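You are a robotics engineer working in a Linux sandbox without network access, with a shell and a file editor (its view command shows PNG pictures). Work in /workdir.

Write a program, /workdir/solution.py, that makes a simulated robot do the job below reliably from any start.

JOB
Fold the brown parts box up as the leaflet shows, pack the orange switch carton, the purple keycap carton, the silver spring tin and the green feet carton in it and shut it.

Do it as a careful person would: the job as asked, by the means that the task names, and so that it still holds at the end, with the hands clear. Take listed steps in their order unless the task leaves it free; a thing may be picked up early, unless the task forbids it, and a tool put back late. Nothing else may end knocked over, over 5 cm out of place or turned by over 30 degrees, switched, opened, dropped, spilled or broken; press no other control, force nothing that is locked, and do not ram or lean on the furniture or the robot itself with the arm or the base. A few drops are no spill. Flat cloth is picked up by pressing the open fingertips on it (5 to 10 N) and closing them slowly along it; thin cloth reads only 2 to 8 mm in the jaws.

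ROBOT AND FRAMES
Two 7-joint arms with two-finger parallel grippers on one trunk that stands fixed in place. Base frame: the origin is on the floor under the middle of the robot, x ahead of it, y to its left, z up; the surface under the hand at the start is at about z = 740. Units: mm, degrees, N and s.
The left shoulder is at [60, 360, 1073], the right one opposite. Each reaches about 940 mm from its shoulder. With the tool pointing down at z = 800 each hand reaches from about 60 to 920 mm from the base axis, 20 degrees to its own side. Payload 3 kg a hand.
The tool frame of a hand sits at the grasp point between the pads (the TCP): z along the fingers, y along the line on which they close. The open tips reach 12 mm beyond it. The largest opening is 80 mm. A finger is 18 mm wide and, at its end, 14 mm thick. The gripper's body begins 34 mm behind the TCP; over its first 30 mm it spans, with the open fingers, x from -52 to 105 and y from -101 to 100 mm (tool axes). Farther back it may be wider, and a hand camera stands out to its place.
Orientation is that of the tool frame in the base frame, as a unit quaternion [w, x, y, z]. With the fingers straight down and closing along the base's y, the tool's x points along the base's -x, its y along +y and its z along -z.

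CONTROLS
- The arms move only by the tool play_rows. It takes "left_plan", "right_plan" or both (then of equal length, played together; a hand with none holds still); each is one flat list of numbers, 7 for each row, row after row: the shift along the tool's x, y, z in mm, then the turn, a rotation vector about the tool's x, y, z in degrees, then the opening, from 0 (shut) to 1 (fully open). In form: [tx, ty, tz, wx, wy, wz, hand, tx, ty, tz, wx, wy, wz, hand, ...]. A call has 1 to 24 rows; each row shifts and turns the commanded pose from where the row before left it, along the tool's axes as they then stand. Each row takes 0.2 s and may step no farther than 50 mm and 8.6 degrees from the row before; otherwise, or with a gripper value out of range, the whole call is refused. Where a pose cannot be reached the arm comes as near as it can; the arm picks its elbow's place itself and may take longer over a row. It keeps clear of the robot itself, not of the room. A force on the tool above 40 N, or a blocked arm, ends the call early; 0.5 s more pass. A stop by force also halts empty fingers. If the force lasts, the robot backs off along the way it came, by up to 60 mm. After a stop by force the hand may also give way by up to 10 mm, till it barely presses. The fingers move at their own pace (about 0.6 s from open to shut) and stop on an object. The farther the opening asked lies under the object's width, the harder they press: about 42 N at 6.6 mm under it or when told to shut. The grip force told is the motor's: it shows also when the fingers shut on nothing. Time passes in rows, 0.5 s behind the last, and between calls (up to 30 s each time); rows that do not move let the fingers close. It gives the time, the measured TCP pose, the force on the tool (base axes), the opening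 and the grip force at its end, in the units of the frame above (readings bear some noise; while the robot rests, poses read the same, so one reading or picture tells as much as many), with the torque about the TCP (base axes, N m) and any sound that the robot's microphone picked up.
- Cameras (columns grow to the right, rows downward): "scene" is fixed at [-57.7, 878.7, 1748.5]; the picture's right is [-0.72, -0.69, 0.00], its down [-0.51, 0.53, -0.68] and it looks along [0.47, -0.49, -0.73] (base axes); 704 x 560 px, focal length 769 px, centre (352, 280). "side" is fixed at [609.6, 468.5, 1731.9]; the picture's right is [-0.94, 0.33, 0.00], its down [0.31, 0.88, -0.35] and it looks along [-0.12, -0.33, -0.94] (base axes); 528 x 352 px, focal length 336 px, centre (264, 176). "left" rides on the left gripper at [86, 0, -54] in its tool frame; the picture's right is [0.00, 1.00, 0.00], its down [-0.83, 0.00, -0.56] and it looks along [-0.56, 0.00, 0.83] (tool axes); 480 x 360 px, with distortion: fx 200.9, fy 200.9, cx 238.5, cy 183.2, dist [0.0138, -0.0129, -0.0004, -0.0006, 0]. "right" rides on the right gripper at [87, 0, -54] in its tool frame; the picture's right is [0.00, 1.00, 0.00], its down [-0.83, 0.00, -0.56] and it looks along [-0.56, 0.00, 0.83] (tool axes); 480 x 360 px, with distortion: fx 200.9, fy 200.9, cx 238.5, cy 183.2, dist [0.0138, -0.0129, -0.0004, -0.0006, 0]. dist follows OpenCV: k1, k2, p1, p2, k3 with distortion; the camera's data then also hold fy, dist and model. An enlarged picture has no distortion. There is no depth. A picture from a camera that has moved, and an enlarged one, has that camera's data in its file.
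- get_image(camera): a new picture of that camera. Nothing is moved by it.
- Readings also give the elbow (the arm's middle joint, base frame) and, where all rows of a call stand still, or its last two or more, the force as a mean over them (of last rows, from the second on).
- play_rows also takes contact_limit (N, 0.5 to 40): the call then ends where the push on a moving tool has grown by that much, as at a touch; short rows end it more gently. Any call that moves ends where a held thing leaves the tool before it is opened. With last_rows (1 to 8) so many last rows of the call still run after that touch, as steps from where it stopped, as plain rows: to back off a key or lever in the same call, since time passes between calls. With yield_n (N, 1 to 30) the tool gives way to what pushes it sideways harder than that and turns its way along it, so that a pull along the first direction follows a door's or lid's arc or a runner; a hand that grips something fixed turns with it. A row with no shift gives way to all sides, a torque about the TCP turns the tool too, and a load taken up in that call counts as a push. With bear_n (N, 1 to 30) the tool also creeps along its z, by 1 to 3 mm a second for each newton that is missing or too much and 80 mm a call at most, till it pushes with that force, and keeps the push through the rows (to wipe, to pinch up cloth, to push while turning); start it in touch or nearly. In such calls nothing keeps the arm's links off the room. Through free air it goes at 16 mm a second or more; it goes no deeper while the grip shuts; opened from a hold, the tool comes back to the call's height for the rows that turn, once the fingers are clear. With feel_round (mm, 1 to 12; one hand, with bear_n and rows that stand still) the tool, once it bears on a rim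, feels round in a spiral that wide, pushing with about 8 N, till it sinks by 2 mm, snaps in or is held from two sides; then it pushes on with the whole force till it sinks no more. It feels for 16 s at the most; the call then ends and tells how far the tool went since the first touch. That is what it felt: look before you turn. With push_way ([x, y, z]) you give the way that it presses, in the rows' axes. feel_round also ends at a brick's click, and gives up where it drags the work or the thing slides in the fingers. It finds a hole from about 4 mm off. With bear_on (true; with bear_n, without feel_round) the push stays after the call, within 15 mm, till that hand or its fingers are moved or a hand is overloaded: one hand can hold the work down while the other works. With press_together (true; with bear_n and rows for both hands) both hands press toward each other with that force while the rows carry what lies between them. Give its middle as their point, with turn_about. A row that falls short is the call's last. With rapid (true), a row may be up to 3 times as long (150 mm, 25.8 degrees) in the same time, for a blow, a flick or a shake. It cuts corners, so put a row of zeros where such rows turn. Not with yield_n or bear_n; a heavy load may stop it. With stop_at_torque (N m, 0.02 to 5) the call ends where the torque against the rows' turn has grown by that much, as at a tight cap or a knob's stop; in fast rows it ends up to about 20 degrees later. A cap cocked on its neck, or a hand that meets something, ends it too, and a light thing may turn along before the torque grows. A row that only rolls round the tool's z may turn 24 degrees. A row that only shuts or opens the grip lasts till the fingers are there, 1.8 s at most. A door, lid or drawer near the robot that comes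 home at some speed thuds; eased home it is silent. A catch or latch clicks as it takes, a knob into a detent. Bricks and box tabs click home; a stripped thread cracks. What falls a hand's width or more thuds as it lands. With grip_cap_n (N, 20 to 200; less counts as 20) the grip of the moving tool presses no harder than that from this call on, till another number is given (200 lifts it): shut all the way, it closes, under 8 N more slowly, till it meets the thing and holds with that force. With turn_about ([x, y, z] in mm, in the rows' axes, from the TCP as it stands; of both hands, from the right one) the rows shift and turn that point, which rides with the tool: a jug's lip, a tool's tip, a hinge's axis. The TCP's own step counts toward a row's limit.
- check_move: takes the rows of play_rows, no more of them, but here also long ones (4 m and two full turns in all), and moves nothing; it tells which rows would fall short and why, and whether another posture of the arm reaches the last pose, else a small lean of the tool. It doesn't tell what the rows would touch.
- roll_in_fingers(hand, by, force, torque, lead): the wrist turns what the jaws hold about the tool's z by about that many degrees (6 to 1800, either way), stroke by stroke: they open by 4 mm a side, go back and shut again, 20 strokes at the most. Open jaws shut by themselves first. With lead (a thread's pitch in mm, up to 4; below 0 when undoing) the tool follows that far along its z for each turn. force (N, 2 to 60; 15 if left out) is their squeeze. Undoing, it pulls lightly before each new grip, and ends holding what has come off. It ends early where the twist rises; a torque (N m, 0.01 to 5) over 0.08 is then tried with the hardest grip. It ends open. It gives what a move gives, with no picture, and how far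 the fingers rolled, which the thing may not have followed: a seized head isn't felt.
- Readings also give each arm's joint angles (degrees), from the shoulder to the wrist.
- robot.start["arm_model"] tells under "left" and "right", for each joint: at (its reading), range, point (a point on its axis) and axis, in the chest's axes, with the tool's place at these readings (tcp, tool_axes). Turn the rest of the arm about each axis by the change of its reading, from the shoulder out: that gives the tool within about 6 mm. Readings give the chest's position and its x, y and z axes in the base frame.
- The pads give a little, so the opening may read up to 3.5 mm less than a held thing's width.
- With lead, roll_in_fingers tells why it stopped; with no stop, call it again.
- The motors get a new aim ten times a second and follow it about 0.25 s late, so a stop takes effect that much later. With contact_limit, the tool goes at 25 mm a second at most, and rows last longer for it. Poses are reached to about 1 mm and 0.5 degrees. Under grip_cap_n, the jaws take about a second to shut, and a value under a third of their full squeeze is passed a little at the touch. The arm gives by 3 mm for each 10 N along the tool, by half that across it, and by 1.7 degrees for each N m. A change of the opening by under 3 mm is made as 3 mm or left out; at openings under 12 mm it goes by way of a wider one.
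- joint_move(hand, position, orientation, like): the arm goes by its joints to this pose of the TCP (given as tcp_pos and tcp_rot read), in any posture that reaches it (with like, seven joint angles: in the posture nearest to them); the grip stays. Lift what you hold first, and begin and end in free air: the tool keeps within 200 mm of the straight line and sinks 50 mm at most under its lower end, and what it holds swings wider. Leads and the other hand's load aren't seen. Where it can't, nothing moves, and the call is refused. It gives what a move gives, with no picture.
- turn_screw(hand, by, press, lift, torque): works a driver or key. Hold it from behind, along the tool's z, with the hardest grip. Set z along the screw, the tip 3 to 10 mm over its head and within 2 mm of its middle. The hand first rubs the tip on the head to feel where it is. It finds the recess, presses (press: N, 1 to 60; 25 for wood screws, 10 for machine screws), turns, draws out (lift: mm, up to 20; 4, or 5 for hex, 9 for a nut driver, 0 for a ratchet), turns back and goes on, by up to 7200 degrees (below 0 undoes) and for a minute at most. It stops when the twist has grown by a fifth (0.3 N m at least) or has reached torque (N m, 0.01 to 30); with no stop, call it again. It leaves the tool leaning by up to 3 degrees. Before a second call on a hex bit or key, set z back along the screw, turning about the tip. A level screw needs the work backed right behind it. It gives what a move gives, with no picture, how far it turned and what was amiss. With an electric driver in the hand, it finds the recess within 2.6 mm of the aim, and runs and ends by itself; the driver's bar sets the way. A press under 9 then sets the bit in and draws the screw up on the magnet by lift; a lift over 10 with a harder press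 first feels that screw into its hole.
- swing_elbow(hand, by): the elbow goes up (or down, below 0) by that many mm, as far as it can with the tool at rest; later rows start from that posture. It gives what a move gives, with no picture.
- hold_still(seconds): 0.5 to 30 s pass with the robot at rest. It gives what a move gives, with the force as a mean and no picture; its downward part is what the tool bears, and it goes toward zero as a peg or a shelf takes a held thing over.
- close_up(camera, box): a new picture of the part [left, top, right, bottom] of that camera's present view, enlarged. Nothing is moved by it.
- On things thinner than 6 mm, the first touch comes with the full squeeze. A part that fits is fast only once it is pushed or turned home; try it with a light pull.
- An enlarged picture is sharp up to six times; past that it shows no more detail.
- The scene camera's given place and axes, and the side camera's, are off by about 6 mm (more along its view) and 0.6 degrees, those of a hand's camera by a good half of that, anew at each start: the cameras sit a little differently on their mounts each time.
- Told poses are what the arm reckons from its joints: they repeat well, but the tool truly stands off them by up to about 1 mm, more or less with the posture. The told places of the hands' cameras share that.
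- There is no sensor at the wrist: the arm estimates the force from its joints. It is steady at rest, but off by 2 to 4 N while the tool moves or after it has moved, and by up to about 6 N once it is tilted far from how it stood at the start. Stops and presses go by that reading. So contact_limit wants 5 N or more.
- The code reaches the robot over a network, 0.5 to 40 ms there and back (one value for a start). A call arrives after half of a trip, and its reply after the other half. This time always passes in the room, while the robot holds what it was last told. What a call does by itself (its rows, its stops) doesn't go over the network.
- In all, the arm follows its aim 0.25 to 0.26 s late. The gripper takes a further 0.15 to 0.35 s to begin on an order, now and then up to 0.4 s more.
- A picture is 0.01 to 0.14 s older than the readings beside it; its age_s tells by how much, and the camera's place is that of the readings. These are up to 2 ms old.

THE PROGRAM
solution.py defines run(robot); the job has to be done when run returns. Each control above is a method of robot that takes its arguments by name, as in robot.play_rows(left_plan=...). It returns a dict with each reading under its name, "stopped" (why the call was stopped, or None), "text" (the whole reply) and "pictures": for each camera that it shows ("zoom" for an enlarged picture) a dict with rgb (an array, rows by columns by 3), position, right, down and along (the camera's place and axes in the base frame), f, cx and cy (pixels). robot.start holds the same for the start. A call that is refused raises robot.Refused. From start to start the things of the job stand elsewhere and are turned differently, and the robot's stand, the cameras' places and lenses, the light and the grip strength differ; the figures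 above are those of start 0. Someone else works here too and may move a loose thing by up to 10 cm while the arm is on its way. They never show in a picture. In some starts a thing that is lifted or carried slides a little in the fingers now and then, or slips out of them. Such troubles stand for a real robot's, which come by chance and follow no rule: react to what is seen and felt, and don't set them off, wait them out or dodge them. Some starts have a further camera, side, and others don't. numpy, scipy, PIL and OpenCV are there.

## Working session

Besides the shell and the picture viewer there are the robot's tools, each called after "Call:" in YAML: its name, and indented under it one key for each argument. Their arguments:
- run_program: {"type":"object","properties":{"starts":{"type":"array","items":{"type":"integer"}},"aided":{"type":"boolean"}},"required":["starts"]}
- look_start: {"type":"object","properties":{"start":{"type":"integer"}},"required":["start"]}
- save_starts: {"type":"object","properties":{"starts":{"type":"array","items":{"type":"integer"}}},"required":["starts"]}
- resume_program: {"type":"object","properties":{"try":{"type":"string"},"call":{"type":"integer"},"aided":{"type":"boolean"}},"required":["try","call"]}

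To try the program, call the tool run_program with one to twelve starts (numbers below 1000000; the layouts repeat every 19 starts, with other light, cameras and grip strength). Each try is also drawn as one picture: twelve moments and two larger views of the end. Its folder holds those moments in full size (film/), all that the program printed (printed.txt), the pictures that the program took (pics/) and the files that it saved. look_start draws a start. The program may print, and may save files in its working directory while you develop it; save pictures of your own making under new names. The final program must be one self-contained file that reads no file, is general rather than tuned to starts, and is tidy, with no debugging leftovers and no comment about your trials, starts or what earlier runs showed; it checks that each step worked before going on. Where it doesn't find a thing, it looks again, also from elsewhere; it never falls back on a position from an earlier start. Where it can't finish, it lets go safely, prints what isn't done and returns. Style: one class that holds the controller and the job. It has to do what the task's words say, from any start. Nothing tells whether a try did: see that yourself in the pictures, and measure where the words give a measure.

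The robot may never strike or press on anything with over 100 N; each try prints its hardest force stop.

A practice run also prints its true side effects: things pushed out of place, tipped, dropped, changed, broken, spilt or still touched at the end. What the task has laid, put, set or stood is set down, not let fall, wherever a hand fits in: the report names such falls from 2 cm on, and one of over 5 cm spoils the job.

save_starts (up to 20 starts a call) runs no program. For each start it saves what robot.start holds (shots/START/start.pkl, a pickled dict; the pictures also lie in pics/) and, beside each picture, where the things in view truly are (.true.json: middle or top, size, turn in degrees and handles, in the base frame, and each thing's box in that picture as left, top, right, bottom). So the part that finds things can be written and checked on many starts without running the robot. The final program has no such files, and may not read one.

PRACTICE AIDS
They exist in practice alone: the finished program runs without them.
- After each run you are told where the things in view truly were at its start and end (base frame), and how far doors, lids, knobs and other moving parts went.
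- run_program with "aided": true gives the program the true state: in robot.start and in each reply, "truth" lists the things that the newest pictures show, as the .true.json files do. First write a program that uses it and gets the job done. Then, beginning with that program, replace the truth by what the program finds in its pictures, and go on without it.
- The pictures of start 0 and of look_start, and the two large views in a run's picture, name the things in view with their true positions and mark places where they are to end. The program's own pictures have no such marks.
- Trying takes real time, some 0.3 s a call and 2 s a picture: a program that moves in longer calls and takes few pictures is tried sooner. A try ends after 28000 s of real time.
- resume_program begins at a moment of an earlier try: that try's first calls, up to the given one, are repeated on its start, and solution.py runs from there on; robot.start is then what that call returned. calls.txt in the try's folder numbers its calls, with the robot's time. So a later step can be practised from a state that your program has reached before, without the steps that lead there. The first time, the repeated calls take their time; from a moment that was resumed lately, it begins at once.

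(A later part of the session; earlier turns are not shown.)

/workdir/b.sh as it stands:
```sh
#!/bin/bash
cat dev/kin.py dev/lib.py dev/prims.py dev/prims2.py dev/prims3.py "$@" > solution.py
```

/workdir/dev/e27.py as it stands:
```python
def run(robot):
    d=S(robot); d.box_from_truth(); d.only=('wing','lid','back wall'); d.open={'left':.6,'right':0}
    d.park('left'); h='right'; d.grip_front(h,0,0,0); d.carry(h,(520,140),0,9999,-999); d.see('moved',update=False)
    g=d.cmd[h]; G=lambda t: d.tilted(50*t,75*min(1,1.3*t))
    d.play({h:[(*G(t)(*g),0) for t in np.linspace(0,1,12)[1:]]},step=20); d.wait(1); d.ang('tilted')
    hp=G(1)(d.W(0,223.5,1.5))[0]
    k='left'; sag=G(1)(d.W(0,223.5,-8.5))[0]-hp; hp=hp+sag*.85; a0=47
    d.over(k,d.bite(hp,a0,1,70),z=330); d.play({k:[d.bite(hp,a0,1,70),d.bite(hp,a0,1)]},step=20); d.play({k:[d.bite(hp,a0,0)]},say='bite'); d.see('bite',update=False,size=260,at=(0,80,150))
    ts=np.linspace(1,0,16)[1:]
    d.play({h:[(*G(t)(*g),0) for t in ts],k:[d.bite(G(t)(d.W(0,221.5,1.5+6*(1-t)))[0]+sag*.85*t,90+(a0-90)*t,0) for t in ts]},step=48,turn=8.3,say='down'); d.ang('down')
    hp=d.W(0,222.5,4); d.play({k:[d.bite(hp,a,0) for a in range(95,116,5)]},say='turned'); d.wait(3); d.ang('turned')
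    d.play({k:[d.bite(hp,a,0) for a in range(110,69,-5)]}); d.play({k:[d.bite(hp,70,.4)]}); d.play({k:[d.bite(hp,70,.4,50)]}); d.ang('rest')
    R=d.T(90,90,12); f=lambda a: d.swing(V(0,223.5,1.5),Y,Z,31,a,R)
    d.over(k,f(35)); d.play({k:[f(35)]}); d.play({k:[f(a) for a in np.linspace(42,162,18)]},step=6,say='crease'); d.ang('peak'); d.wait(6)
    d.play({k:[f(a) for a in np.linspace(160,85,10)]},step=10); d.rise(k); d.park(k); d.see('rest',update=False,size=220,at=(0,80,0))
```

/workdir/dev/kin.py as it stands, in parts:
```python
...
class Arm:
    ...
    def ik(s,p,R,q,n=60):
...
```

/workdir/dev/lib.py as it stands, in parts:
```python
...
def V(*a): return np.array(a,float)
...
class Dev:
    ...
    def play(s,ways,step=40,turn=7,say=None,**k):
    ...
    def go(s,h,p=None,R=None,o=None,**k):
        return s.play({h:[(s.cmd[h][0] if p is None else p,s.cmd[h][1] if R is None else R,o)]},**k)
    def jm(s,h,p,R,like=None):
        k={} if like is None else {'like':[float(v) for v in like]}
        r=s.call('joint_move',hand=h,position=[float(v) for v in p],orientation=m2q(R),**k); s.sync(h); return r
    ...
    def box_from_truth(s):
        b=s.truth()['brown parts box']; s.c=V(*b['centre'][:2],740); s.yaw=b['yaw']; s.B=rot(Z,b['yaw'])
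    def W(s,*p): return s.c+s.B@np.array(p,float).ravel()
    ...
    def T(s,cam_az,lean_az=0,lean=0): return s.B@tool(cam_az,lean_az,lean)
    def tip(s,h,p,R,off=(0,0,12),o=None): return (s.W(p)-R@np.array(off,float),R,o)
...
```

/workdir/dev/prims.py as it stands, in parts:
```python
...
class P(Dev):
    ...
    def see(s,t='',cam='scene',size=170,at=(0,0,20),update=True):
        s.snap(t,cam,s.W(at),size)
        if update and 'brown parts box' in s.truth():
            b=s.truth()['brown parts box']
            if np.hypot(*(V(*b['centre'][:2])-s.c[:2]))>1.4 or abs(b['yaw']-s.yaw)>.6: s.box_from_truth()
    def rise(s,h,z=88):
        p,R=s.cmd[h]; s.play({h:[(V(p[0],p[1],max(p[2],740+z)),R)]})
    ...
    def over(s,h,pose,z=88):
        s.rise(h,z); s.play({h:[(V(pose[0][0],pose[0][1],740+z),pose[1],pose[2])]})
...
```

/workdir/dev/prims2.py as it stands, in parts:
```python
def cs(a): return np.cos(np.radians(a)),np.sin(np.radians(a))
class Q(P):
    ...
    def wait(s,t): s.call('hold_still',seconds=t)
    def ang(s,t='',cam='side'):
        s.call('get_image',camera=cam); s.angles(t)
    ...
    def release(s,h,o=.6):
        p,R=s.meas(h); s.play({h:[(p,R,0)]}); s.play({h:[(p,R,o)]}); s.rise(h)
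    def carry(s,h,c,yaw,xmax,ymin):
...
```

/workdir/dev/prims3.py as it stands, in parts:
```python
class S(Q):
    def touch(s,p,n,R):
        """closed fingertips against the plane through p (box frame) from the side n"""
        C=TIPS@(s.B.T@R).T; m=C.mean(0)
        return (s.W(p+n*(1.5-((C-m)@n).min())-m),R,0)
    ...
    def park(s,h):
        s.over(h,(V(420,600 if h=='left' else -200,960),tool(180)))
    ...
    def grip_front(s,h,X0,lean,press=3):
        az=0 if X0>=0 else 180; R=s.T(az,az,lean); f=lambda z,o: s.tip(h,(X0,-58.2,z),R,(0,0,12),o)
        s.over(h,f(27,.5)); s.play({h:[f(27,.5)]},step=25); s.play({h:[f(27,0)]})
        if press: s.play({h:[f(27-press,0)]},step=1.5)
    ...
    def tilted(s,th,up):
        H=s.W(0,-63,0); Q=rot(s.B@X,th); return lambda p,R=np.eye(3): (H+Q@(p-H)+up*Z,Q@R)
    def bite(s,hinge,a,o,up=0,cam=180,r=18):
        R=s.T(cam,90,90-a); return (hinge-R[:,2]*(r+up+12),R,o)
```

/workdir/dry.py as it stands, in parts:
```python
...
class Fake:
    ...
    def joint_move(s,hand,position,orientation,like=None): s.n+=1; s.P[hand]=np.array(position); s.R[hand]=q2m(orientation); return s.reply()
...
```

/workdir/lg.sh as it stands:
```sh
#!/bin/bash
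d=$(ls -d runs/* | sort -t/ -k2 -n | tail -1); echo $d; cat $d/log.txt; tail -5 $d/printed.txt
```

```bash
cd /workdir; ./lg.sh | cut -c1-150
```

```text
runs/049_start4
#9 moved ANG [518.0, 140.0, 742.0] 0.0 0 bw=-0
#12 tilted ANG [519.0, 119.0, 863.0] 0.0 49 bw=-1
#15 bite l p [ 520.5  286.1 1051.7] err [ 0.5 -0.9 -0.2] 0.3 loc [  0.5 146.1 311.7] Fl [-1.6  0.1 -1.3] w 2.7 q [ 22 -11 -26 137  43  64 -27]
#16 bite ANG [519.0, 119.0, 863.0] 0.0 49 llw=90 lid=-0 lf=-1 rlw=90
#17 down r p [518.7  80.8 781.6] err [-1.3 -1.   2.6] 0.4 loc [ -1.3 -59.2  41.6] Fl [-1.4 -2.5  4. ] w 9.4 q [ -77  -84  104  100   87   75 -176]
#17 down l p [519.9 362.4 778. ] err [-0.1  0.9  0.5] 0.5 loc [ -0.1 222.4  38. ] Fl [-4.   2.3 -0.4] w 2.7 q [ 27  24 -22 142  30  17 -22]
#18 down ANG [519.0, 139.0, 742.0] 0.0 0 llw=90 lid=4 lf=86 rlw=90
#19 turned l p [519.4 350.5 771.1] err [-0.6  0.7 -0.1] 0.3 loc [ -0.6 210.5  31.1] Fl [-1.   1.7  0.6] w 2.7 q [ 31  27 -25 139 -36  25  42]
#21 turned ANG [519.0, 139.0, 741.0] 0.0 0 llw=90 lid=2 lf=113 rlw=90
#25 rest ANG [518.0, 141.0, 741.0] 0.0 0 llw=90 lid=0 lf=63 rlw=90
   STOP stopped in row 18 (left hand): the force on the tool passed its limit at 43 N (the readings are from after the
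    r=super().play(ways,**k)
  File "solution.py", line 110, in play
    if r['stopped']: raise RuntimeError('stopped')
                     ^^^^^^^^^^^^^^^^^^^^^^^^^^^^^
RuntimeError: stopped
```

```bash
cd /workdir
python3 - <<'E'
s=open('dev/e27.py').read()
i=s.index("    hp=d.W(0,222.5,4)")
s=s[:i]+'''    hp=d.W(0,222.5,3); d.play({k:[d.bite(hp,a,0) for a in (95,100,105)]},say='turned')
    def f(a,w,lean=0):
        R=d.T(180,90,lean); sg=np.sign((d.B.T@R)[1,1]); c,si=cs(a); r=27
        p=V(0,223.5+r*c+1.5*si,1.5+r*si-1.5*c) if a>=90 else V(0,225+40.5*c,1.5+40.5*si-13.5)
        return d.tip(k,p,R,(0,sg*w/2,12),w/80)
    d.play({k:[(*d.cmd[k],.2)]}); d.play({k:[f(100,16,-8),f(115,16,-8)]},step=4); d.play({k:[(*d.cmd[k],.45)]}); d.ang('opened')
    d.play({k:[f(a,36,np.interp(a,[100,130],[-8,4])) for a in np.linspace(100,164,12)]},step=6,say='crease'); d.ang('peak'); d.wait(6)
    d.play({k:[f(a,36,4) for a in np.linspace(160,80,10)]},step=10); d.rise(k); d.park(k); d.see('rest',update=False,size=220,at=(0,80,0))
'''
open('dev/e27.py','w').write(s)
E
sed -i 's/def bite(s,hinge,a,o,up=0,cam=180,r=18)/def bite(s,hinge,a,o,up=0,cam=180,r=24)/' dev/prims3.py; ./b.sh dev/e27.py; python3 dry.py 468 205 -90 | grep dry| cut -c1-120
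```

```text
(no output)
```

Call:
resume_program:
  try: "044_start4"
  call: 287
  aided: true

```text
start 4: the program ran to its end; ended at 631 s after 30 calls; force stops 0; side effects: parts box front is still touched; parts box inner is still touched; picture: runs/050_start4/film.png
truly, at the start (base frame, mm): brown parts box middle [554.0, 134.0, 741.0], turned -78.0 degrees; orange switch carton middle [437.0, -211.0, 754.0], turned 50.0 degrees; brown parts box inside top [556.0, 134.0, 743.0], turned -78.0 degrees; purple keycap carton middle [558.0, -193.0, 753.0], turned 43.0 degrees; silver spring tin middle [490.0, -266.0, 753.0], turned 47.0 degrees; green feet carton middle [505.0, -137.0, 753.0], turned 53.0 degrees; teal t-shirt middle [529.0, -536.0, 786.0], its own corners (two of the hem, then the upper outer ends) [[627.0, -579.0, 742.0], [595.0, -560.0, 741.0], [626.0, -496.0, 770.0], [625.0, -510.0, 744.0]], the middle of its top edge [470.0, -515.0, 819.0], 12% lying open; brown parts box left back ear middle [614.0, 270.0, 741.0], turned to 0.0 degrees (shut 90.0, open 0.0); brown parts box left lid wing middle [699.0, 276.0, 741.0], turned to 0.0 degrees (shut 90.0, open 0.0); brown parts box back wall middle [639.0, 151.0, 741.0], turned to -0.0 degrees (shut 90.0, open 0.0); brown parts box lid middle [718.0, 167.0, 741.0], turned to -0.0 degrees (shut 90.0, open 0.0); blue order tray middle [496.0, -204.0, 746.0], turned 47.0 degrees; brown parts box left side middle [530.0, 253.0, 741.0], turned to 0.0 degrees (shut 90.0, open 0.0); brown parts box lid flap middle [793.0, 183.0, 741.0], turned to 0.0 degrees (shut 90.0, open 0.0); brown parts box right lid wing middle [743.0, 60.0, 741.0], turned to 0.0 degrees (shut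 90.0, open 0.0); brown parts box right back ear middle [663.0, 33.0, 741.0], turned to 0.0 degrees (shut 90.0, open 0.0)
truly, at the end (base frame, mm): brown parts box middle [518.0, 140.0, 742.0], turned 0.0 degrees; orange switch carton middle [437.0, -211.0, 754.0], turned 50.0 degrees; brown parts box inside top [518.0, 142.0, 743.0], turned 0.0 degrees; purple keycap carton middle [558.0, -193.0, 753.0], turned 43.0 degrees; silver spring tin middle [490.0, -266.0, 753.0], turned 47.0 degrees; green feet carton middle [505.0, -137.0, 753.0], turned 53.0 degrees; brown parts box wall top middle [518.0, 82.0, 791.0], turned to 76.7 degrees (shut 90.0, open 0.0); brown parts box inner wall middle [518.0, 85.0, 768.0], turned to 103.6 degrees (shut 90.0, open 0.0); brown parts box front wall middle [518.0, 79.0, 766.0], turned to 89.7 degrees (shut 90.0, open 0.0); brown parts box right front ear middle [586.0, 82.0, 767.0], turned to 89.6 degrees (shut 90.0, open 0.0); brown parts box left front ear middle [450.0, 82.0, 767.0], turned to 89.6 degrees (shut 90.0, open 0.0); brown parts box right side middle [615.0, 141.0, 766.0], turned to 88.7 degrees (shut 90.0, open 0.0); brown parts box left side middle [421.0, 140.0, 766.0], turned to 88.7 degrees (shut 90.0, open 0.0); brown parts box right back ear middle [588.0, 201.0, 767.0], turned to 84.6 degrees (shut 90.0, open 0.0); brown parts box left back ear middle [448.0, 201.0, 767.0], turned to 84.7 degrees (shut 90.0, open 0.0); brown parts box back wall middle [518.0, 227.0, 742.0], turned to -0.1 degrees (shut 90.0, open 0.0)
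truly, parts that move: brown parts box left back ear turns from 90 (shut) to 0 (open) degrees: 0 at the start, 0 to 84.8 on the way, 84.7 at the end; brown parts box left lid wing turns from 90 (shut) to 0 (open) degrees: 0 at the start, 0 to 89.7 on the way, 89.6 at the end; brown parts box back wall turns from 90 (shut) to 0 (open) degrees: -0 at the start, -1.2 to 0.1 on the way, -0.1 at the end; brown parts box lid turns from 90 (shut) to 0 (open) degrees: -0 at the start, -0.3 to 4.3 on the way, 0 at the end; brown parts box left side turns from 90 (shut) to 0 (open) degrees: 0 at the start, 0 to 88.7 on the way, 88.7 at the end; brown parts box lid flap turns from 90 (shut) to 0 (open) degrees: 0 at the start, -0.7 to 159.5 on the way, 93.7 at the end; brown parts box right lid wing turns from 90 (shut) to 0 (open) degrees: 0 at the start, 0 to 90.5 on the way, 90.3 at the end; brown parts box right back ear turns from 90 (shut) to 0 (open) degrees: 0 at the start, 0 to 84.7 on the way, 84.6 at the end
```

```bash
cd /workdir; ./lg.sh | cut -c1-150
```

```text
runs/050_start4
#9 moved ANG [519.0, 140.0, 742.0] 0.0 0 bw=0
#12 tilted ANG [519.0, 119.0, 863.0] 0.0 49 bw=-1
#15 bite l p [ 520.   290.2 1056.5] err [ 0.  -0.9  0.2] 0.4 loc [  0.  150.2 316.5] Fl [-3.4  2.  -0.2] w 2.7 q [ 21 -11 -26 137  43  64 -27]
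#16 bite ANG [519.0, 119.0, 864.0] 0.0 50 llw=90 lid=-0 lf=-1 rlw=90
#17 down r p [519.2  80.7 781.5] err [-0.8 -1.1  2.5] 0.4 loc [ -0.8 -59.3  41.5] Fl [-3.8 -0.4  5.2] w 9.4 q [ -77  -84  104  100   87   75 -176]
#17 down l p [519.5 362.7 784.2] err [-0.5  1.2  0.7] 0.5 loc [ -0.5 222.7  44.2] Fl [-1.5  2.4  0.4] w 2.7 q [ 27  23 -22 143  28  18 -21]
#18 down ANG [518.0, 139.0, 741.0] 0.0 0 llw=90 lid=4 lf=86 rlw=90
#19 turned l p [519.6 354.1 778.6] err [-0.4  0.9  0.8] 0.1 loc [ -0.4 214.1  38.6] Fl [-2.8  2.1  0.7] w 2.7 q [ 29  24 -24 142 -17  18  23]
#23 opened ANG [519.0, 139.0, 741.0] 0.0 0 llw=90 lid=2 lf=92 rlw=90
#24 crease l p [520.2 321.3 766.5] err [0.2 0.5 2.9] 0.3 loc [  0.2 181.3  26.5] Fl [-3.8  0.7  3.2] w 36.7 q [ -5  24   8 142   2  13   1]
#25 peak ANG [519.0, 139.0, 741.0] 0.0 0 bw=-0 llw=90 lid=-0 lf=157 rlw=90
#30 rest ANG [518.0, 140.0, 742.0] 0.0 0 bw=-0
```

```bash
cd /workdir
cat >> dev/prims3.py <<'E'
    def chain(s,a4,a5=0,a6=0,sl=113,r=0,off=0):
        e=lambda a: V(0,*cs(a)); p=V(0,61.5,1.5)+49*e(a4)+sl*e(a4+a5)+r*e(a4+a5+a6)
        return p+off*e(a4+a5+(a6 if r else 0)-90)
    def pad(s,h,p,w,lean,X0=0):
        R=s.T(180,90,lean); sg=np.sign((s.B.T@R)[1,1]); return s.tip(h,p+X0*X,R,(0,sg*w/2,12),w/80)
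E
cat > dev/e28.py <<'E'
def run(robot):
    d=S(robot); d.box_from_truth(); d.only=('wing','lid','back wall'); d.open={'left':.45,'right':0}
    h='right'; k='left'; d.carry(h,(500,150),-25,9999,-999); d.release(h); d.rise(h,130)
    R=d.T(90,270,55); f=lambda y,z: d.tip(h,(0,y,z),R,(8.75,0,12),1)
    d.over(h,f(-100,130),z=130); d.see('moved',size=260,at=(0,60,0)); R=d.T(90,270,55)
    d.play({h:[f(-75,38),f(-63.5,38)]},step=15,say='stop')
    g=lambda a4,a5,a6: d.pad(k,d.chain(a4,a5,a6,r=25,off=1.5),30,np.interp(a4,[0,50],[3,15]))
    d.over(k,g(0,0,60)); d.play({k:[g(0,0,60)]}); d.play({k:[g(0,0,a) for a in (75,90,100,110,118)]},step=5); d.ang('pre')
    d.play({k:[g(55*t,15*t,118) for t in np.linspace(0,1,20)[1:]]},step=12,say='s1'); d.ang('s1'); d.wait(3)
    d.play({k:[g(55*t,15*t,118-50*(1-t)) for t in np.linspace(1,.4,8)]},step=20); d.ang('rest1')
    def g(a4,a5,lean=12):
        ab=a4+a5; p=d.chain(a4,a5)+V(0,2,0)+11*(d.B.T@d.T(180,90,lean))[:,2] if ab<90-lean else d.chain(a4,a5,sl=102,off=1.5)
        return d.pad(k,p,60,lean)
    e=g(15,0); d.play({k:[(d.cmd[k][0]+d.B@V(0,25,25),d.cmd[k][1],.75),(e[0]+d.B@V(0,5,60),e[1],.75),e]},step=20); d.ang('at2')
    d.play({k:[g(a,np.interp(a,[30,85],[0,25])) for a in range(19,86,4)]+[g(88,a) for a in range(28,50,4)]},step=15,say='s2'); d.see('s2',update=False,size=220,at=(0,40,60)); d.ang('s2'); d.wait(6)
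    d.play({k:[g(88-50*t,48-35*t) for t in np.linspace(0,1,10)]},step=25); d.ang('rest2'); d.rise(k,230); d.ang('rest2')
E
./b.sh dev/e28.py; python3 dry.py 518 140 0 | grep dry| cut -c1-120
```

```text
   dry #9 ['right'] gap 999 bodyz 113 ik 63
   dry #11 ['right'] gap 999 bodyz 20 ik 138
   dry #23 ['left'] gap 0 bodyz 75 ik 0
   dry #24 ['left'] gap 1 bodyz 154 ik 0
   dry #28 ['left'] gap 1 bodyz 140 ik 0
```

Call:
resume_program:
  try: "050_start4"
  call: 317
  aided: true

```text
start 4: the program crashed; ended at 644 s after 8 calls; force stops 0; side effects: none; picture: runs/051_start4/film.png
truly, at the start (base frame, mm): brown parts box middle [554.0, 134.0, 741.0], turned -78.0 degrees; orange switch carton middle [437.0, -211.0, 754.0], turned 50.0 degrees; brown parts box inside top [556.0, 134.0, 743.0], turned -78.0 degrees; purple keycap carton middle [558.0, -193.0, 753.0], turned 43.0 degrees; silver spring tin middle [490.0, -266.0, 753.0], turned 47.0 degrees; green feet carton middle [505.0, -137.0, 753.0], turned 53.0 degrees; teal t-shirt middle [529.0, -536.0, 786.0], its own corners (two of the hem, then the upper outer ends) [[627.0, -579.0, 742.0], [595.0, -560.0, 741.0], [626.0, -496.0, 770.0], [625.0, -510.0, 744.0]], the middle of its top edge [470.0, -515.0, 819.0], 12% lying open; brown parts box left back ear middle [614.0, 270.0, 741.0], turned to 0.0 degrees (shut 90.0, open 0.0); brown parts box left lid wing middle [699.0, 276.0, 741.0], turned to 0.0 degrees (shut 90.0, open 0.0); brown parts box back wall middle [639.0, 151.0, 741.0], turned to -0.0 degrees (shut 90.0, open 0.0); brown parts box lid middle [718.0, 167.0, 741.0], turned to -0.0 degrees (shut 90.0, open 0.0); blue order tray middle [496.0, -204.0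, 746.0], turned 47.0 degrees; brown parts box left side middle [530.0, 253.0, 741.0], turned to 0.0 degrees (shut 90.0, open 0.0); brown parts box lid flap middle [793.0, 183.0, 741.0], turned to 0.0 degrees (shut 90.0, open 0.0); brown parts box right lid wing middle [743.0, 60.0, 741.0], turned to 0.0 degrees (shut 90.0, open 0.0); brown parts box right back ear middle [663.0, 33.0, 741.0], turned to 0.0 degrees (shut 90.0, open 0.0)
truly, at the end (base frame, mm): brown parts box middle [499.0, 149.0, 742.0], turned -25.0 degrees; orange switch carton middle [437.0, -211.0, 754.0], turned 50.0 degrees; brown parts box inside top [500.0, 150.0, 743.0], turned -25.0 degrees; purple keycap carton middle [558.0, -193.0, 753.0], turned 43.0 degrees; silver spring tin middle [490.0, -266.0, 753.0], turned 47.0 degrees; green feet carton middle [505.0, -137.0, 753.0], turned 53.0 degrees; brown parts box wall top middle [475.0, 96.0, 791.0], turned to 75.8 degrees (shut 90.0, open 0.0); brown parts box front wall middle [473.0, 93.0, 766.0], turned to 89.6 degrees (shut 90.0, open 0.0); brown parts box inner wall middle [476.0, 99.0, 768.0], turned to 103.1 degrees (shut 90.0, open 0.0); brown parts box left front ear middle [413.0, 124.0, 767.0], turned to 89.6 degrees (shut 90.0, open 0.0); brown parts box right front ear middle [536.0, 67.0, 767.0], turned to 89.6 degrees (shut 90.0, open 0.0); brown parts box left side middle [411.0, 189.0, 766.0], turned to 88.6 degrees (shut 90.0, open 0.0); brown parts box right side middle [587.0, 108.0, 766.0], turned to 88.6 degrees (shut 90.0, open 0.0); brown parts box left back ear middle [461.0, 233.0, 767.0], turned to 84.7 degrees (shut 90.0, open 0.0); brown parts box right back ear middle [588.0, 175.0, 767.0], turned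 to 84.6 degrees (shut 90.0, open 0.0); brown parts box back wall middle [535.0, 227.0, 742.0], turned to 0.0 degrees (shut 90.0, open 0.0)
truly, parts that move: brown parts box left back ear turns from 90 (shut) to 0 (open) degrees: 0 at the start, 0 to 84.8 on the way, 84.7 at the end; brown parts box left lid wing turns from 90 (shut) to 0 (open) degrees: 0 at the start, 0 to 89.7 on the way, 89.6 at the end; brown parts box back wall turns from 90 (shut) to 0 (open) degrees: -0 at the start, -1.2 to 0.1 on the way, 0 at the end; brown parts box lid turns from 90 (shut) to 0 (open) degrees: -0 at the start, -0.3 to 4.3 on the way, 0 at the end; brown parts box left side turns from 90 (shut) to 0 (open) degrees: 0 at the start, 0 to 88.7 on the way, 88.6 at the end; brown parts box lid flap turns from 90 (shut) to 0 (open) degrees: 0 at the start, -0.7 to 159.5 on the way, 93.7 at the end; brown parts box right lid wing turns from 90 (shut) to 0 (open) degrees: 0 at the start, 0 to 90.5 on the way, 90.3 at the end; brown parts box right back ear turns from 90 (shut) to 0 (open) degrees: 0 at the start, 0 to 84.7 on the way, 84.6 at the end
Traceback (most recent call last):
  File "solution.py", line 409, in run
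    d.over(h,f(-100,130),z=130); d.see('moved',size=260,at=(0,60,0)); R=d.T(90,270,55)
    ~~~~~~^^^^^^^^^^^^^^^^^^^^^
  File "solution.py", line 238, in over
    def over(s,h,pose,z=88): s.play({h:s.route(h,pose,z)},step=46,turn=8.2)
                             ~~~~~~^^^^^^^^^^^^^^^^^^^^^^^^^^^^^^^^^^^^^^^^
  File "solution.py", line 168, in play
    r=super().play(ways,**k)
  File "solution.py", line 101, in play
    if 'out of reach' in key: print('   SHORT',key[:5],r[key]); raise RuntimeError('short')
                                                                ^^^^^^^^^^^^^^^^^^^^^^^^^^^
RuntimeError: short
```

```bash
cd /workdir; ./lg.sh | cut -c1-150
```

```text
runs/051_start4
   SHORT right row 11 (row 11: joint 2, 7 at its end (1 is at the shoulder); short by 3.0 mm and 5.0 degrees)
    r=super().play(ways,**k)
  File "solution.py", line 101, in play
    if 'out of reach' in key: print('   SHORT',key[:5],r[key]); raise RuntimeError('short')
                                                                ^^^^^^^^^^^^^^^^^^^^^^^^^^^
RuntimeError: short
```

```bash
cd /workdir
cat >> dev/prims3.py <<'E'
    def posture(s,h,p,R):
        best=None; a=s.arms[h]; sg=1 if h=='left' else -1
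        for q7 in(-170,-100,-30,40,100):
            az=np.degrees(np.arctan2(p[1]-sg*360,p[0]-60))
            q,e=a.ik(p,R,[-sg*az,15,0,110,0,60,q7]); m=np.minimum(q-a.rng[:,0],a.rng[:,1]-q)
            sc=min(m.min(),40)-50*e-.05*abs(q[2])
            if best is None or sc>best[0]: best=(sc,q)
        return best[1]
    def hop(s,h,pose,z=200):
        s.rise(h,z); p=V(pose[0][0],pose[0][1],740+z); s.jm(h,p,pose[1],s.posture(h,*pose[:2])); s.play({h:[(p,pose[1],pose[2])]})
E
cat > dev/e28.py <<'E'
def run(robot):
    d=S(robot); d.box_from_truth(); d.only=('wing','lid','back wall'); d.open={'left':.45,'right':0}
    h='right'; k='left'; d.carry(h,(500,150),-25,9999,-999); d.release(h)
    R=d.T(270,270,32); f=lambda y,z: d.tip(h,(0,y,z),R,(-8.75,0,12),1)
    d.hop(h,f(-100,40)); d.see('moved',size=260,at=(0,60,0)); R=d.T(270,270,32)
    d.play({h:[f(-75,38),f(-63.5,38)]},step=15,say='stop')
    g=lambda a4,a5,a6: d.pad(k,d.chain(a4,a5,a6,r=25,off=1.5),30,np.interp(a4,[0,50],[3,15]))
    d.over(k,g(0,0,60)); d.play({k:[g(0,0,60)]}); d.play({k:[g(0,0,a) for a in (75,90,100,110,118)]},step=5); d.ang('pre')
    d.play({k:[g(55*t,15*t,118) for t in np.linspace(0,1,20)[1:]]},step=12,say='s1'); d.ang('s1'); d.wait(4)
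    d.play({k:[g(55*t,15*t,118-50*(1-t)) for t in np.linspace(1,.4,8)]},step=20); d.ang('rest1')
    def g(a4,a5,sl,lean):
        n=V(0,*cs(a4+a5-90)); return d.touch(d.chain(a4,a5,sl=sl),n,d.T(90,90,lean))
    K=np.array([(15,0,100,50),(40,3,98,50),(55,15,90,48),(65,28,65,45),(78,42,48,40),(85,58,45,30),(84,70,45,20)])
    e=g(*K[0]); d.play({k:[(d.cmd[k][0]+d.B@V(0,50,40),d.cmd[k][1],0)]}); d.over(k,(e[0]+d.B@V(0,60,0),e[1],0),z=150); d.play({k:[(e[0]+d.B@V(0,60,25),e[1],0),(e[0]+d.B@V(0,20,5),e[1],0)]},step=20); d.ang('at2')
    K[0]=(22,0,104,50)
    for a,b in zip(K,K[1:]):
        d.play({k:[g(*(a+(b-a)*t)) for t in np.linspace(0,1,6)[1:]]},step=10); d.ang(f'{b}')
    d.see('s2',update=False,size=130,at=(0,0,40))
E
./b.sh dev/e28.py; python3 dry.py 518 140 0 | grep dry| cut -c1-120
```

```text
   dry #23 ['left'] gap 999 bodyz 1 ik 0
   dry #25 ['left'] gap 999 bodyz 7 ik 0
```

```bash
cd /workdir; sed -i 's/(15,0,100,50),(40,3,98,50),(55,15,90,48),(65,28,65,45)/(22,0,104,40),(40,3,98,42),(55,15,90,45),(65,28,65,45)/; s/K\[0\]=(22,0,104,50)/pass/' dev/e28.py; ./b.sh dev/e28.py; python3 dry.py 518 140 0 | grep dry| cut -c1-120
```

```text
(no output)
```

Call:
resume_program:
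  try: "050_start4"
  call: 317
  aided: true

```text
start 4: the program ran to its end; ended at 686 s after 38 calls; force stops 0; side effects: none; picture: runs/052_start4/film.png
truly, at the start (base frame, mm): brown parts box middle [554.0, 134.0, 741.0], turned -78.0 degrees; orange switch carton middle [437.0, -211.0, 754.0], turned 50.0 degrees; brown parts box inside top [556.0, 134.0, 743.0], turned -78.0 degrees; purple keycap carton middle [558.0, -193.0, 753.0], turned 43.0 degrees; silver spring tin middle [490.0, -266.0, 753.0], turned 47.0 degrees; green feet carton middle [505.0, -137.0, 753.0], turned 53.0 degrees; teal t-shirt middle [529.0, -536.0, 786.0], its own corners (two of the hem, then the upper outer ends) [[627.0, -579.0, 742.0], [595.0, -560.0, 741.0], [626.0, -496.0, 770.0], [625.0, -510.0, 744.0]], the middle of its top edge [470.0, -515.0, 819.0], 12% lying open; brown parts box left back ear middle [614.0, 270.0, 741.0], turned to 0.0 degrees (shut 90.0, open 0.0); brown parts box left lid wing middle [699.0, 276.0, 741.0], turned to 0.0 degrees (shut 90.0, open 0.0); brown parts box back wall middle [639.0, 151.0, 741.0], turned to -0.0 degrees (shut 90.0, open 0.0); brown parts box lid middle [718.0, 167.0, 741.0], turned to -0.0 degrees (shut 90.0, open 0.0); blue order tray middle [496.0, -204.0, 746.0], turned 47.0 degrees; brown parts box left side middle [530.0, 253.0, 741.0], turned to 0.0 degrees (shut 90.0, open 0.0); brown parts box lid flap middle [793.0, 183.0, 741.0], turned to 0.0 degrees (shut 90.0, open 0.0); brown parts box right lid wing middle [743.0, 60.0, 741.0], turned to 0.0 degrees (shut 90.0, open 0.0); brown parts box right back ear middle [663.0, 33.0, 741.0], turned to 0.0 degrees (shut 90.0,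 open 0.0)
truly, at the end (base frame, mm): brown parts box middle [499.0, 150.0, 742.0], turned -25.0 degrees; orange switch carton middle [437.0, -211.0, 754.0], turned 50.0 degrees; brown parts box inside top [500.0, 152.0, 743.0], turned -25.0 degrees; purple keycap carton middle [558.0, -193.0, 753.0], turned 43.0 degrees; silver spring tin middle [490.0, -266.0, 753.0], turned 47.0 degrees; green feet carton middle [505.0, -137.0, 753.0], turned 53.0 degrees; brown parts box wall top middle [474.0, 97.0, 791.0], turned to 75.8 degrees (shut 90.0, open 0.0); brown parts box front wall middle [473.0, 94.0, 766.0], turned to 89.6 degrees (shut 90.0, open 0.0); brown parts box inner wall middle [476.0, 101.0, 768.0], turned to 103.1 degrees (shut 90.0, open 0.0); brown parts box left front ear middle [413.0, 126.0, 767.0], turned to 89.6 degrees (shut 90.0, open 0.0); brown parts box left back ear middle [462.0, 235.0, 767.0], turned to 84.7 degrees (shut 90.0, open 0.0); brown parts box right back ear middle [588.0, 176.0, 767.0], turned to 84.6 degrees (shut 90.0, open 0.0); brown parts box back wall middle [535.0, 228.0, 742.0], turned to -0.2 degrees (shut 90.0, open 0.0); brown parts box left side middle [411.0, 191.0, 766.0], turned to 88.6 degrees (shut 90.0, open 0.0); brown parts box right side middle [587.0, 109.0, 766.0], turned to 88.6 degrees (shut 90.0, open 0.0); brown parts box lid middle [570.0, 302.0, 741.0], turned to 0.2 degrees (shut 90.0, open 0.0)
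truly, parts that move: brown parts box left back ear turns from 90 (shut) to 0 (open) degrees: 0 at the start, 0 to 84.7 on the way, 84.7 at the end; brown parts box left lid wing turns from 90 (shut) to 0 (open) degrees: 0 at the start, 0 to 89.6 on the way, 89.6 at the end; brown parts box back wall turns from 90 (shut) to 0 (open) degrees: -0 at the start, -0.2 to 0.8 on the way, -0.2 at the end; brown parts box lid turns from 90 (shut) to 0 (open) degrees: -0 at the start, -0 to 0.3 on the way, 0.2 at the end; brown parts box left side turns from 90 (shut) to 0 (open) degrees: 0 at the start, 0 to 88.7 on the way, 88.6 at the end; brown parts box lid flap turns from 90 (shut) to 0 (open) degrees: 0 at the start, 0 to 116.8 on the way, 93.8 at the end; brown parts box right lid wing turns from 90 (shut) to 0 (open) degrees: 0 at the start, 0 to 90.2 on the way, 90.2 at the end; brown parts box right back ear turns from 90 (shut) to 0 (open) degrees: 0 at the start, 0 to 84.6 on the way, 84.6 at the end
```

```bash
cd /workdir; ./lg.sh | cut -c1-150
```

```text
runs/052_start4
#11 moved ANG [499.0, 149.0, 741.0] -25.0 0 bw=-0
#12 stop r p [466.7  79.4 783.9] err [0.4 0.4 0.4] 0.4 loc [  0.1 -76.7  43.9] Fl [-3.4  3.  -1.1] w 80.0 q [  57   36   -4  115  111    8 -120]
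#16 pre ANG [499.0, 149.0, 743.0] -25.0 1 bw=1 llw=90 lid=0 lf=117 rlw=90
#17 s1 l p [535.6 233.  901.5] err [-2.2  0.7  0.2] 0.3 loc [ -2.3  91.6 161.5] Fl [-2.3 -0.4  0.2] w 30.4 q [-10   9  21 136  17  41 -27]
#18 s1 ANG [499.0, 150.0, 742.0] -25.0 0 bw=-0 lid=0
#21 rest1 ANG [499.0, 150.0, 742.0] -25.0 0 llw=90 lid=0 lf=94 rlw=90
#25 at2 ANG [499.0, 150.0, 742.0] -25.0 0 llw=90 lid=0 lf=94 rlw=90
#27 [40  3 98 42] ANG [499.0, 150.0, 742.0] -25.0 0 llw=90 lid=0 lf=94 rlw=90
#29 [55 15 90 45] ANG [499.0, 150.0, 742.0] -25.0 0 bw=-0 lid=0 lf=94
#31 [65 28 65 45] ANG [499.0, 150.0, 742.0] -25.0 0 bw=-0 lid=0
#33 [78 42 48 40] ANG [499.0, 150.0, 742.0] -25.0 0 bw=-0 lid=0
#35 [85 58 45 30] ANG [499.0, 150.0, 742.0] -25.0 0 bw=-0 lid=0
#37 [84 70 45 20] ANG [499.0, 150.0, 742.0] -25.0 0 bw=-0 lid=0
#38 s2 ANG [499.0, 150.0, 742.0] -25.0 0 bw=-0
```

```bash
cd /workdir
cat > dev/e29.py <<'E'
def run(robot):
    d=S(robot); d.box_from_truth(); d.only=('wing','lid','back wall'); d.open={'left':.45,'right':0}
    h='right'; k='left'; d.carry(h,(500,150),-25,9999,-999); d.go(h,d.cmd[h][0]-2*Z)
    g=lambda a4,ab,o=0,up=0: d.bite(d.W(d.chain(a4,a4/8)-40*X),ab,o,up,r=20)
    d.over(k,g(0,92,.4)); d.play({k:[g(0,92,.4)]},step=20); d.play({k:[g(0,92,0)]},say='pinch')
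    d.play({k:[g(a,92+a/6) for a in range(3,58,3)]},step=20,say='up'); d.wait(6); d.ang('up')
    d.play({k:[g(a,92+a/6) for a in range(54,-1,-3)]},step=20,say='down'); d.wait(10); d.ang('down')
    d.play({k:[g(a,92+a) for a in range(3,28,3)]},step=20); d.play({k:[g(27,119,.7)]}); d.play({k:[g(27,119,.7,60)]}); d.ang('rest'); d.wait(5); d.park(k); d.ang('rest')
    d.release(h)
    R=d.T(270,270,32); f=lambda y,z: d.tip(h,(0,y,z),R,(-8.75,0,12),1)
    d.hop(h,f(-100,40)); d.see('moved',size=260,at=(0,60,0)); R=d.T(270,270,32)
    d.play({h:[f(-75,38),f(-63.5,38)]},step=15,say='stop'); d.ang('stop')
E
./b.sh dev/e29.py; python3 dry.py 518 140 0 | grep dry| cut -c1-120
```

```text
(no output)
```

Call:
resume_program:
  try: "050_start4"
  call: 317
  aided: true

```text
start 4: the program ran to its end; ended at 695 s after 30 calls; force stops 0; side effects: none; picture: runs/053_start4/film.png
truly, at the start (base frame, mm): brown parts box middle [554.0, 134.0, 741.0], turned -78.0 degrees; orange switch carton middle [437.0, -211.0, 754.0], turned 50.0 degrees; brown parts box inside top [556.0, 134.0, 743.0], turned -78.0 degrees; purple keycap carton middle [558.0, -193.0, 753.0], turned 43.0 degrees; silver spring tin middle [490.0, -266.0, 753.0], turned 47.0 degrees; green feet carton middle [505.0, -137.0, 753.0], turned 53.0 degrees; teal t-shirt middle [529.0, -536.0, 786.0], its own corners (two of the hem, then the upper outer ends) [[627.0, -579.0, 742.0], [595.0, -560.0, 741.0], [626.0, -496.0, 770.0], [625.0, -510.0, 744.0]], the middle of its top edge [470.0, -515.0, 819.0], 12% lying open; brown parts box left back ear middle [614.0, 270.0, 741.0], turned to 0.0 degrees (shut 90.0, open 0.0); brown parts box left lid wing middle [699.0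, 276.0, 741.0], turned to 0.0 degrees (shut 90.0, open 0.0); brown parts box back wall middle [639.0, 151.0, 741.0], turned to -0.0 degrees (shut 90.0, open 0.0); brown parts box lid middle [718.0, 167.0, 741.0], turned to -0.0 degrees (shut 90.0, open 0.0); blue order tray middle [496.0, -204.0, 746.0], turned 47.0 degrees; brown parts box left side middle [530.0, 253.0, 741.0], turned to 0.0 degrees (shut 90.0, open 0.0); brown parts box lid flap middle [793.0, 183.0, 741.0], turned to 0.0 degrees (shut 90.0, open 0.0); brown parts box right lid wing middle [743.0, 60.0, 741.0], turned to 0.0 degrees (shut 90.0, open 0.0); brown parts box right back ear middle [663.0, 33.0, 741.0], turned to 0.0 degrees (shut 90.0, open 0.0)
truly, at the end (base frame, mm): brown parts box middle [499.0, 149.0, 741.0], turned -25.0 degrees; orange switch carton middle [437.0, -211.0, 754.0], turned 50.0 degrees; brown parts box inside top [500.0, 151.0, 743.0], turned -25.0 degrees; purple keycap carton middle [558.0, -193.0, 753.0], turned 43.0 degrees; silver spring tin middle [490.0, -266.0, 753.0], turned 47.0 degrees; green feet carton middle [505.0, -137.0, 753.0], turned 53.0 degrees; brown parts box wall top middle [475.0, 96.0, 791.0], turned to 75.5 degrees (shut 90.0, open 0.0); brown parts box front wall middle [474.0, 93.0, 766.0], turned to 89.6 degrees (shut 90.0, open 0.0); brown parts box inner wall middle [477.0, 99.0, 768.0], turned to 103.4 degrees (shut 90.0, open 0.0); brown parts box right front ear middle [537.0, 68.0, 767.0], turned to 89.6 degrees (shut 90.0, open 0.0); brown parts box left side middle [411.0, 190.0, 766.0], turned to 88.6 degrees (shut 90.0, open 0.0); brown parts box right side middle [588.0, 109.0, 766.0], turned to 88.6 degrees (shut 90.0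, open 0.0); brown parts box left back ear middle [461.0, 233.0, 767.0], turned to 85.8 degrees (shut 90.0, open 0.0); brown parts box right back ear middle [588.0, 175.0, 767.0], turned to 85.8 degrees (shut 90.0, open 0.0); brown parts box back wall middle [535.0, 227.0, 746.0], turned to 11.1 degrees (shut 90.0, open 0.0); brown parts box lid middle [569.0, 299.0, 762.0], turned to -0.1 degrees (shut 90.0, open 0.0)
truly, parts that move: brown parts box left back ear turns from 90 (shut) to 0 (open) degrees: 0 at the start, 0 to 85.8 on the way, 85.8 at the end; brown parts box left lid wing turns from 90 (shut) to 0 (open) degrees: 0 at the start, 0 to 89.6 on the way, 89.6 at the end; brown parts box back wall turns from 90 (shut) to 0 (open) degrees: -0 at the start, -0.1 to 11.1 on the way, 11.1 at the end; brown parts box lid turns from 90 (shut) to 0 (open) degrees: -0 at the start, -3.1 to 11.6 on the way, -0.1 at the end; brown parts box left side turns from 90 (shut) to 0 (open) degrees: 0 at the start, 0 to 88.7 on the way, 88.6 at the end; brown parts box lid flap turns from 90 (shut) to 0 (open) degrees: 0 at the start, 0 to 93.7 on the way, 80.1 at the end; brown parts box right lid wing turns from 90 (shut) to 0 (open) degrees: 0 at the start, 0 to 0 on the way, 0 at the end; brown parts box right back ear turns from 90 (shut) to 0 (open) degrees: 0 at the start, 0 to 85.8 on the way, 85.8 at the end
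```

```bash
cd /workdir; ./lg.sh | cut -c1-150
```

```text
runs/053_start4
#7 pinch l p [557.2 368.9 773.8] err [-0.5  0.4  0.3] 0.2 loc [-40.7 222.6  33.8] Fl [-0.9 -3.7 -2.1] w 2.7 q [ -7  26   4 136 -13  17 -16]
#8 up l p [517.9 286.8 915.3] err [-1.3  1.1 -0.3] 0.3 loc [-41.6 131.5 175.3] Fl [ 0.2  0.8 -0.7] w 2.7 q [  5   0   6 145 -21  34   3]
#10 up ANG [500.0, 150.0, 742.0] -25.0 0 llw=90 lid=10 lf=37
#11 down l p [556.2 369.2 773.9] err [-1.5  0.7  0.4] 0.4 loc [-41.7 222.4  33.9] Fl [-4.4 -2.9  0.9] w 2.7 q [ -6  26   4 137 -13  17 -15]
#13 down ANG [500.0, 150.0, 741.0] -25.0 0 llw=90 lid=-3 lf=93
   #14 GAP 6
   #15 GAP 5
   #16 GAP 4
#17 rest ANG [500.0, 150.0, 741.0] -25.0 0 llw=90 lf=80
#20 rest ANG [500.0, 150.0, 741.0] -25.0 0 bw=11
#28 moved ANG [499.0, 149.0, 741.0] -25.0 0 bw=11
#29 stop r p [466.5  78.2 783.3] err [ 0.2 -0.8 -0.2] 0.2 loc [  0.5 -77.9  43.3] Fl [-3.4  1.5 -0.1] w 80.0 q [  57   36   -4  116  111    9 -120]
#30 stop ANG [499.0, 149.0, 741.0] -25.0 0 bw=11 lid=-0
```

```bash
cd /workdir
cat > dev/e30.py <<'E'
def run(robot):
    d=S(robot); d.box_from_truth(); d.only=('wing','lid','back wall'); d.open={'left':.6,'right':0}
    d.park('left'); h='right'; k='left'; d.hop(h,d.tip(h,(0,-58,27),d.T(0),o=.5)); d.grip_front(h,0,0,0); d.carry(h,(500,150),-25,9999,-999); d.see('moved',update=False)
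    g=d.cmd[h]; G=lambda t: d.tilted(50*t,75*min(1,1.3*t))
    d.play({h:[(*G(t)(*g),0) for t in np.linspace(0,1,12)[1:]]},step=20,say='tilted')
    def b(t,ab,fl,o=0,up=0,L=162,dz=0): return d.bite(G(t)(d.W(-30,61.5,1.5))[0]+d.B@V(0,*cs(ab))*L+dz*Z,fl,o,up)
    d.over(k,b(1,47.5,47,1,70),z=330); d.play({k:[b(1,47.5,47,1,70),b(1,47.5,47,1)]},step=20); d.play({k:[b(1,47.5,47)]},say='bite')
    ts=np.linspace(1,0,14)[1:]
    d.play({h:[(*G(t)(*g),0) for t in ts],k:[b(t,62-14.5*t,90-43*t,L=161) for t in ts]},step=48,turn=8.3,say='down'); d.wait(5); d.ang('down')
    d.play({k:[b(0,a,np.interp(a,[1,25],[105,90]),L=161) for a in np.linspace(58,1,14)]},say='turned')
    def f(a,w,lean=0):
        c,si=cs(a); r=27; return d.pad(k,V(0,223.5+r*c+1.5*si,1.5+r*si-1.5*c),w,lean,-30)
    d.play({k:[(*d.cmd[k],.2)]}); d.play({k:[f(100,16,-8),f(115,16,-8)]},step=4); d.play({k:[(*d.cmd[k],.45)]}); d.ang('opened')
    d.play({k:[f(a,36,np.interp(a,[100,130],[-8,0])) for a in np.linspace(100,180,13)]},step=6,say='crease'); d.wait(6); d.ang('peak')
    d.play({k:[f(a,36,0) for a in np.linspace(170,110,7)]},step=10); d.play({k:[(d.cmd[k][0]+d.B@V(0,5,20),d.cmd[k][1],.75),(d.cmd[k][0]+d.B@V(0,5,90),d.cmd[k][1],.75)]},step=10); d.ang('rest'); d.park(k); d.ang('rest')
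    d.release(h)
    R=d.T(270,270,32); f=lambda y,z: d.tip(h,(0,y,z),R,(-8.75,0,12),1)
    d.hop(h,f(-100,40)); d.see('moved',size=260,at=(0,60,0)); R=d.T(270,270,32)
    d.play({h:[f(-75,38),f(-63.5,38)]},step=15,say='stop'); d.ang('stop')
E
./b.sh dev/e30.py; python3 dry.py 468 205 -90 | grep dry| cut -c1-120
```

```text
   dry #12 ['right'] gap 999 bodyz 53 ik 9
```

Call:
resume_program:
  try: "044_start4"
  call: 287
  aided: true

```text
start 4: the program ran to its end; ended at 654 s after 41 calls; force stops 0; side effects: none; picture: runs/054_start4/film.png
truly, at the start (base frame, mm): brown parts box middle [554.0, 134.0, 741.0], turned -78.0 degrees; orange switch carton middle [437.0, -211.0, 754.0], turned 50.0 degrees; brown parts box inside top [556.0, 134.0, 743.0], turned -78.0 degrees; purple keycap carton middle [558.0, -193.0, 753.0], turned 43.0 degrees; silver spring tin middle [490.0, -266.0, 753.0], turned 47.0 degrees; green feet carton middle [505.0, -137.0, 753.0], turned 53.0 degrees; teal t-shirt middle [529.0, -536.0, 786.0], its own corners (two of the hem, then the upper outer ends) [[627.0, -579.0, 742.0], [595.0, -560.0, 741.0], [626.0, -496.0, 770.0], [625.0, -510.0, 744.0]], the middle of its top edge [470.0, -515.0, 819.0], 12% lying open; brown parts box left back ear middle [614.0, 270.0, 741.0], turned to 0.0 degrees (shut 90.0, open 0.0); brown parts box left lid wing middle [699.0, 276.0, 741.0], turned to 0.0 degrees (shut 90.0, open 0.0); brown parts box back wall middle [639.0, 151.0, 741.0], turned to -0.0 degrees (shut 90.0, open 0.0); brown parts box lid middle [718.0, 167.0, 741.0], turned to -0.0 degrees (shut 90.0, open 0.0); blue order tray middle [496.0, -204.0, 746.0], turned 47.0 degrees; brown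 parts box left side middle [530.0, 253.0, 741.0], turned to 0.0 degrees (shut 90.0, open 0.0); brown parts box lid flap middle [793.0, 183.0, 741.0], turned to 0.0 degrees (shut 90.0, open 0.0); brown parts box right lid wing middle [743.0, 60.0, 741.0], turned to 0.0 degrees (shut 90.0, open 0.0); brown parts box right back ear middle [663.0, 33.0, 741.0], turned to 0.0 degrees (shut 90.0, open 0.0)
truly, at the end (base frame, mm): brown parts box middle [498.0, 150.0, 741.0], turned -25.0 degrees; orange switch carton middle [437.0, -211.0, 754.0], turned 50.0 degrees; brown parts box inside top [498.0, 152.0, 743.0], turned -25.0 degrees; purple keycap carton middle [558.0, -193.0, 753.0], turned 43.0 degrees; silver spring tin middle [490.0, -266.0, 753.0], turned 47.0 degrees; green feet carton middle [505.0, -137.0, 753.0], turned 53.0 degrees; brown parts box wall top middle [473.0, 97.0, 791.0], turned to 75.3 degrees (shut 90.0, open 0.0); brown parts box front wall middle [472.0, 94.0, 766.0], turned to 89.6 degrees (shut 90.0, open 0.0); brown parts box inner wall middle [475.0, 101.0, 768.0], turned to 103.6 degrees (shut 90.0, open 0.0); brown parts box left side middle [409.0, 191.0, 766.0], turned to 88.7 degrees (shut 90.0, open 0.0); brown parts box right side middle [586.0, 110.0, 766.0], turned to 88.7 degrees (shut 90.0, open 0.0); brown parts box left back ear middle [460.0, 234.0, 767.0], turned to 85.7 degrees (shut 90.0, open 0.0); brown parts box right back ear middle [586.0, 176.0, 767.0], turned to 85.7 degrees (shut 90.0, open 0.0); brown parts box back wall middle [534.0, 229.0, 744.0], turned to 5.5 degrees (shut 90.0, open 0.0); brown parts box lid middle [567.0, 302.0, 754.0], turned to 2.8 degrees (shut 90.0, open 0.0); brown parts box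 left lid wing middle [483.0, 340.0, 772.0], turned to 89.7 degrees (shut 90.0, open 0.0)
truly, parts that move: brown parts box left back ear turns from 90 (shut) to 0 (open) degrees: 0 at the start, 0 to 85.7 on the way, 85.7 at the end; brown parts box left lid wing turns from 90 (shut) to 0 (open) degrees: 0 at the start, 0 to 89.7 on the way, 89.7 at the end; brown parts box back wall turns from 90 (shut) to 0 (open) degrees: -0 at the start, -1.1 to 5.5 on the way, 5.5 at the end; brown parts box lid turns from 90 (shut) to 0 (open) degrees: -0 at the start, -0.4 to 17.3 on the way, 2.8 at the end; brown parts box left side turns from 90 (shut) to 0 (open) degrees: 0 at the start, 0 to 88.7 on the way, 88.7 at the end; brown parts box lid flap turns from 90 (shut) to 0 (open) degrees: 0 at the start, -0.9 to 172 on the way, 102 at the end; brown parts box right lid wing turns from 90 (shut) to 0 (open) degrees: 0 at the start, 0 to 90.5 on the way, 90.5 at the end; brown parts box right back ear turns from 90 (shut) to 0 (open) degrees: 0 at the start, 0 to 85.7 on the way, 85.7 at the end
```

```bash
cd /workdir; ./lg.sh | cut -c1-150
```

```text
runs/054_start4
#12 moved ANG [499.0, 151.0, 742.0] -25.0 0 bw=0
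#13 tilted r p [462.1  68.6 846.4] err [ 0.  -0.   2.7] 0.1 loc [  0.1 -89.8 106.4] Fl [-4.6  3.6 -0.2] w 9.4 q [ -34   77   68  125 -140   24  -29]
#16 bite l p [ 535.6  297.1 1058.1] err [-0.6 -1.4  1. ] 0.4 loc [-29.9 148.4 318.1] Fl [-2.   0.4  0.3] w 2.7 q [ 18   2 -25 120  36  85 -44]
#17 down r p [475.1  96.7 781.3] err [-0.3 -0.6  2.3] 0.3 loc [ -0.  -58.8  41.3] Fl [-2.3 -0.7  2.1] w 9.4 q [ -8  66  62 105 -71  59 -69]
#17 down l p [530.6 286.1 920.1] err [-0.1 -0.8  0.4] 0.4 loc [-29.8 136.3 180.1] Fl [-3.  -1.8 -1.8] w 2.7 q [ 24   2 -15 142   1  36 -17]
#19 down ANG [498.0, 151.0, 743.0] -25.0 1 llw=90 lid=17 lf=22
#20 turned l p [562.6 356.5 780.5] err [-0.3  0.6  1.4] 0.3 loc [-30.5 213.6  40.5] Fl [-1.6  0.1  1.6] w 2.7 q [ 35  30 -30 139  -2  11 -14]
#24 opened ANG [498.0, 150.0, 742.0] -25.0 0 llw=90 lid=3 lf=91
#25 crease l p [548.3 324.4 758.3] err [ 0.1 -0.1  3.3] 0.4 loc [-29.9 178.5  18.3] Fl [-2.9  1.5  6.8] w 36.7 q [ 14  28  -8 137  12  16 -29]
#27 peak ANG [497.0, 150.0, 742.0] -25.0 0 bw=0 llw=90 lid=-0 lf=172
#30 rest ANG [498.0, 151.0, 742.0] -25.0 0 llw=90 lid=3 lf=102
#32 rest ANG [498.0, 151.0, 742.0] -25.0 0 bw=5
#39 moved ANG [498.0, 150.0, 741.0] -25.0 0 bw=6
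#40 stop r p [464.3  79.5 782.8] err [-1.  -0.5 -0.7] 0.5 loc [ -0.7 -78.1  42.8] Fl [-3.4  1.2 -0.8] w 80.0 q [  57   36   -4  116  110    8 -119]
#41 stop ANG [498.0, 150.0, 741.0] -25.0 0 bw=6 llw=90 lid=3
```

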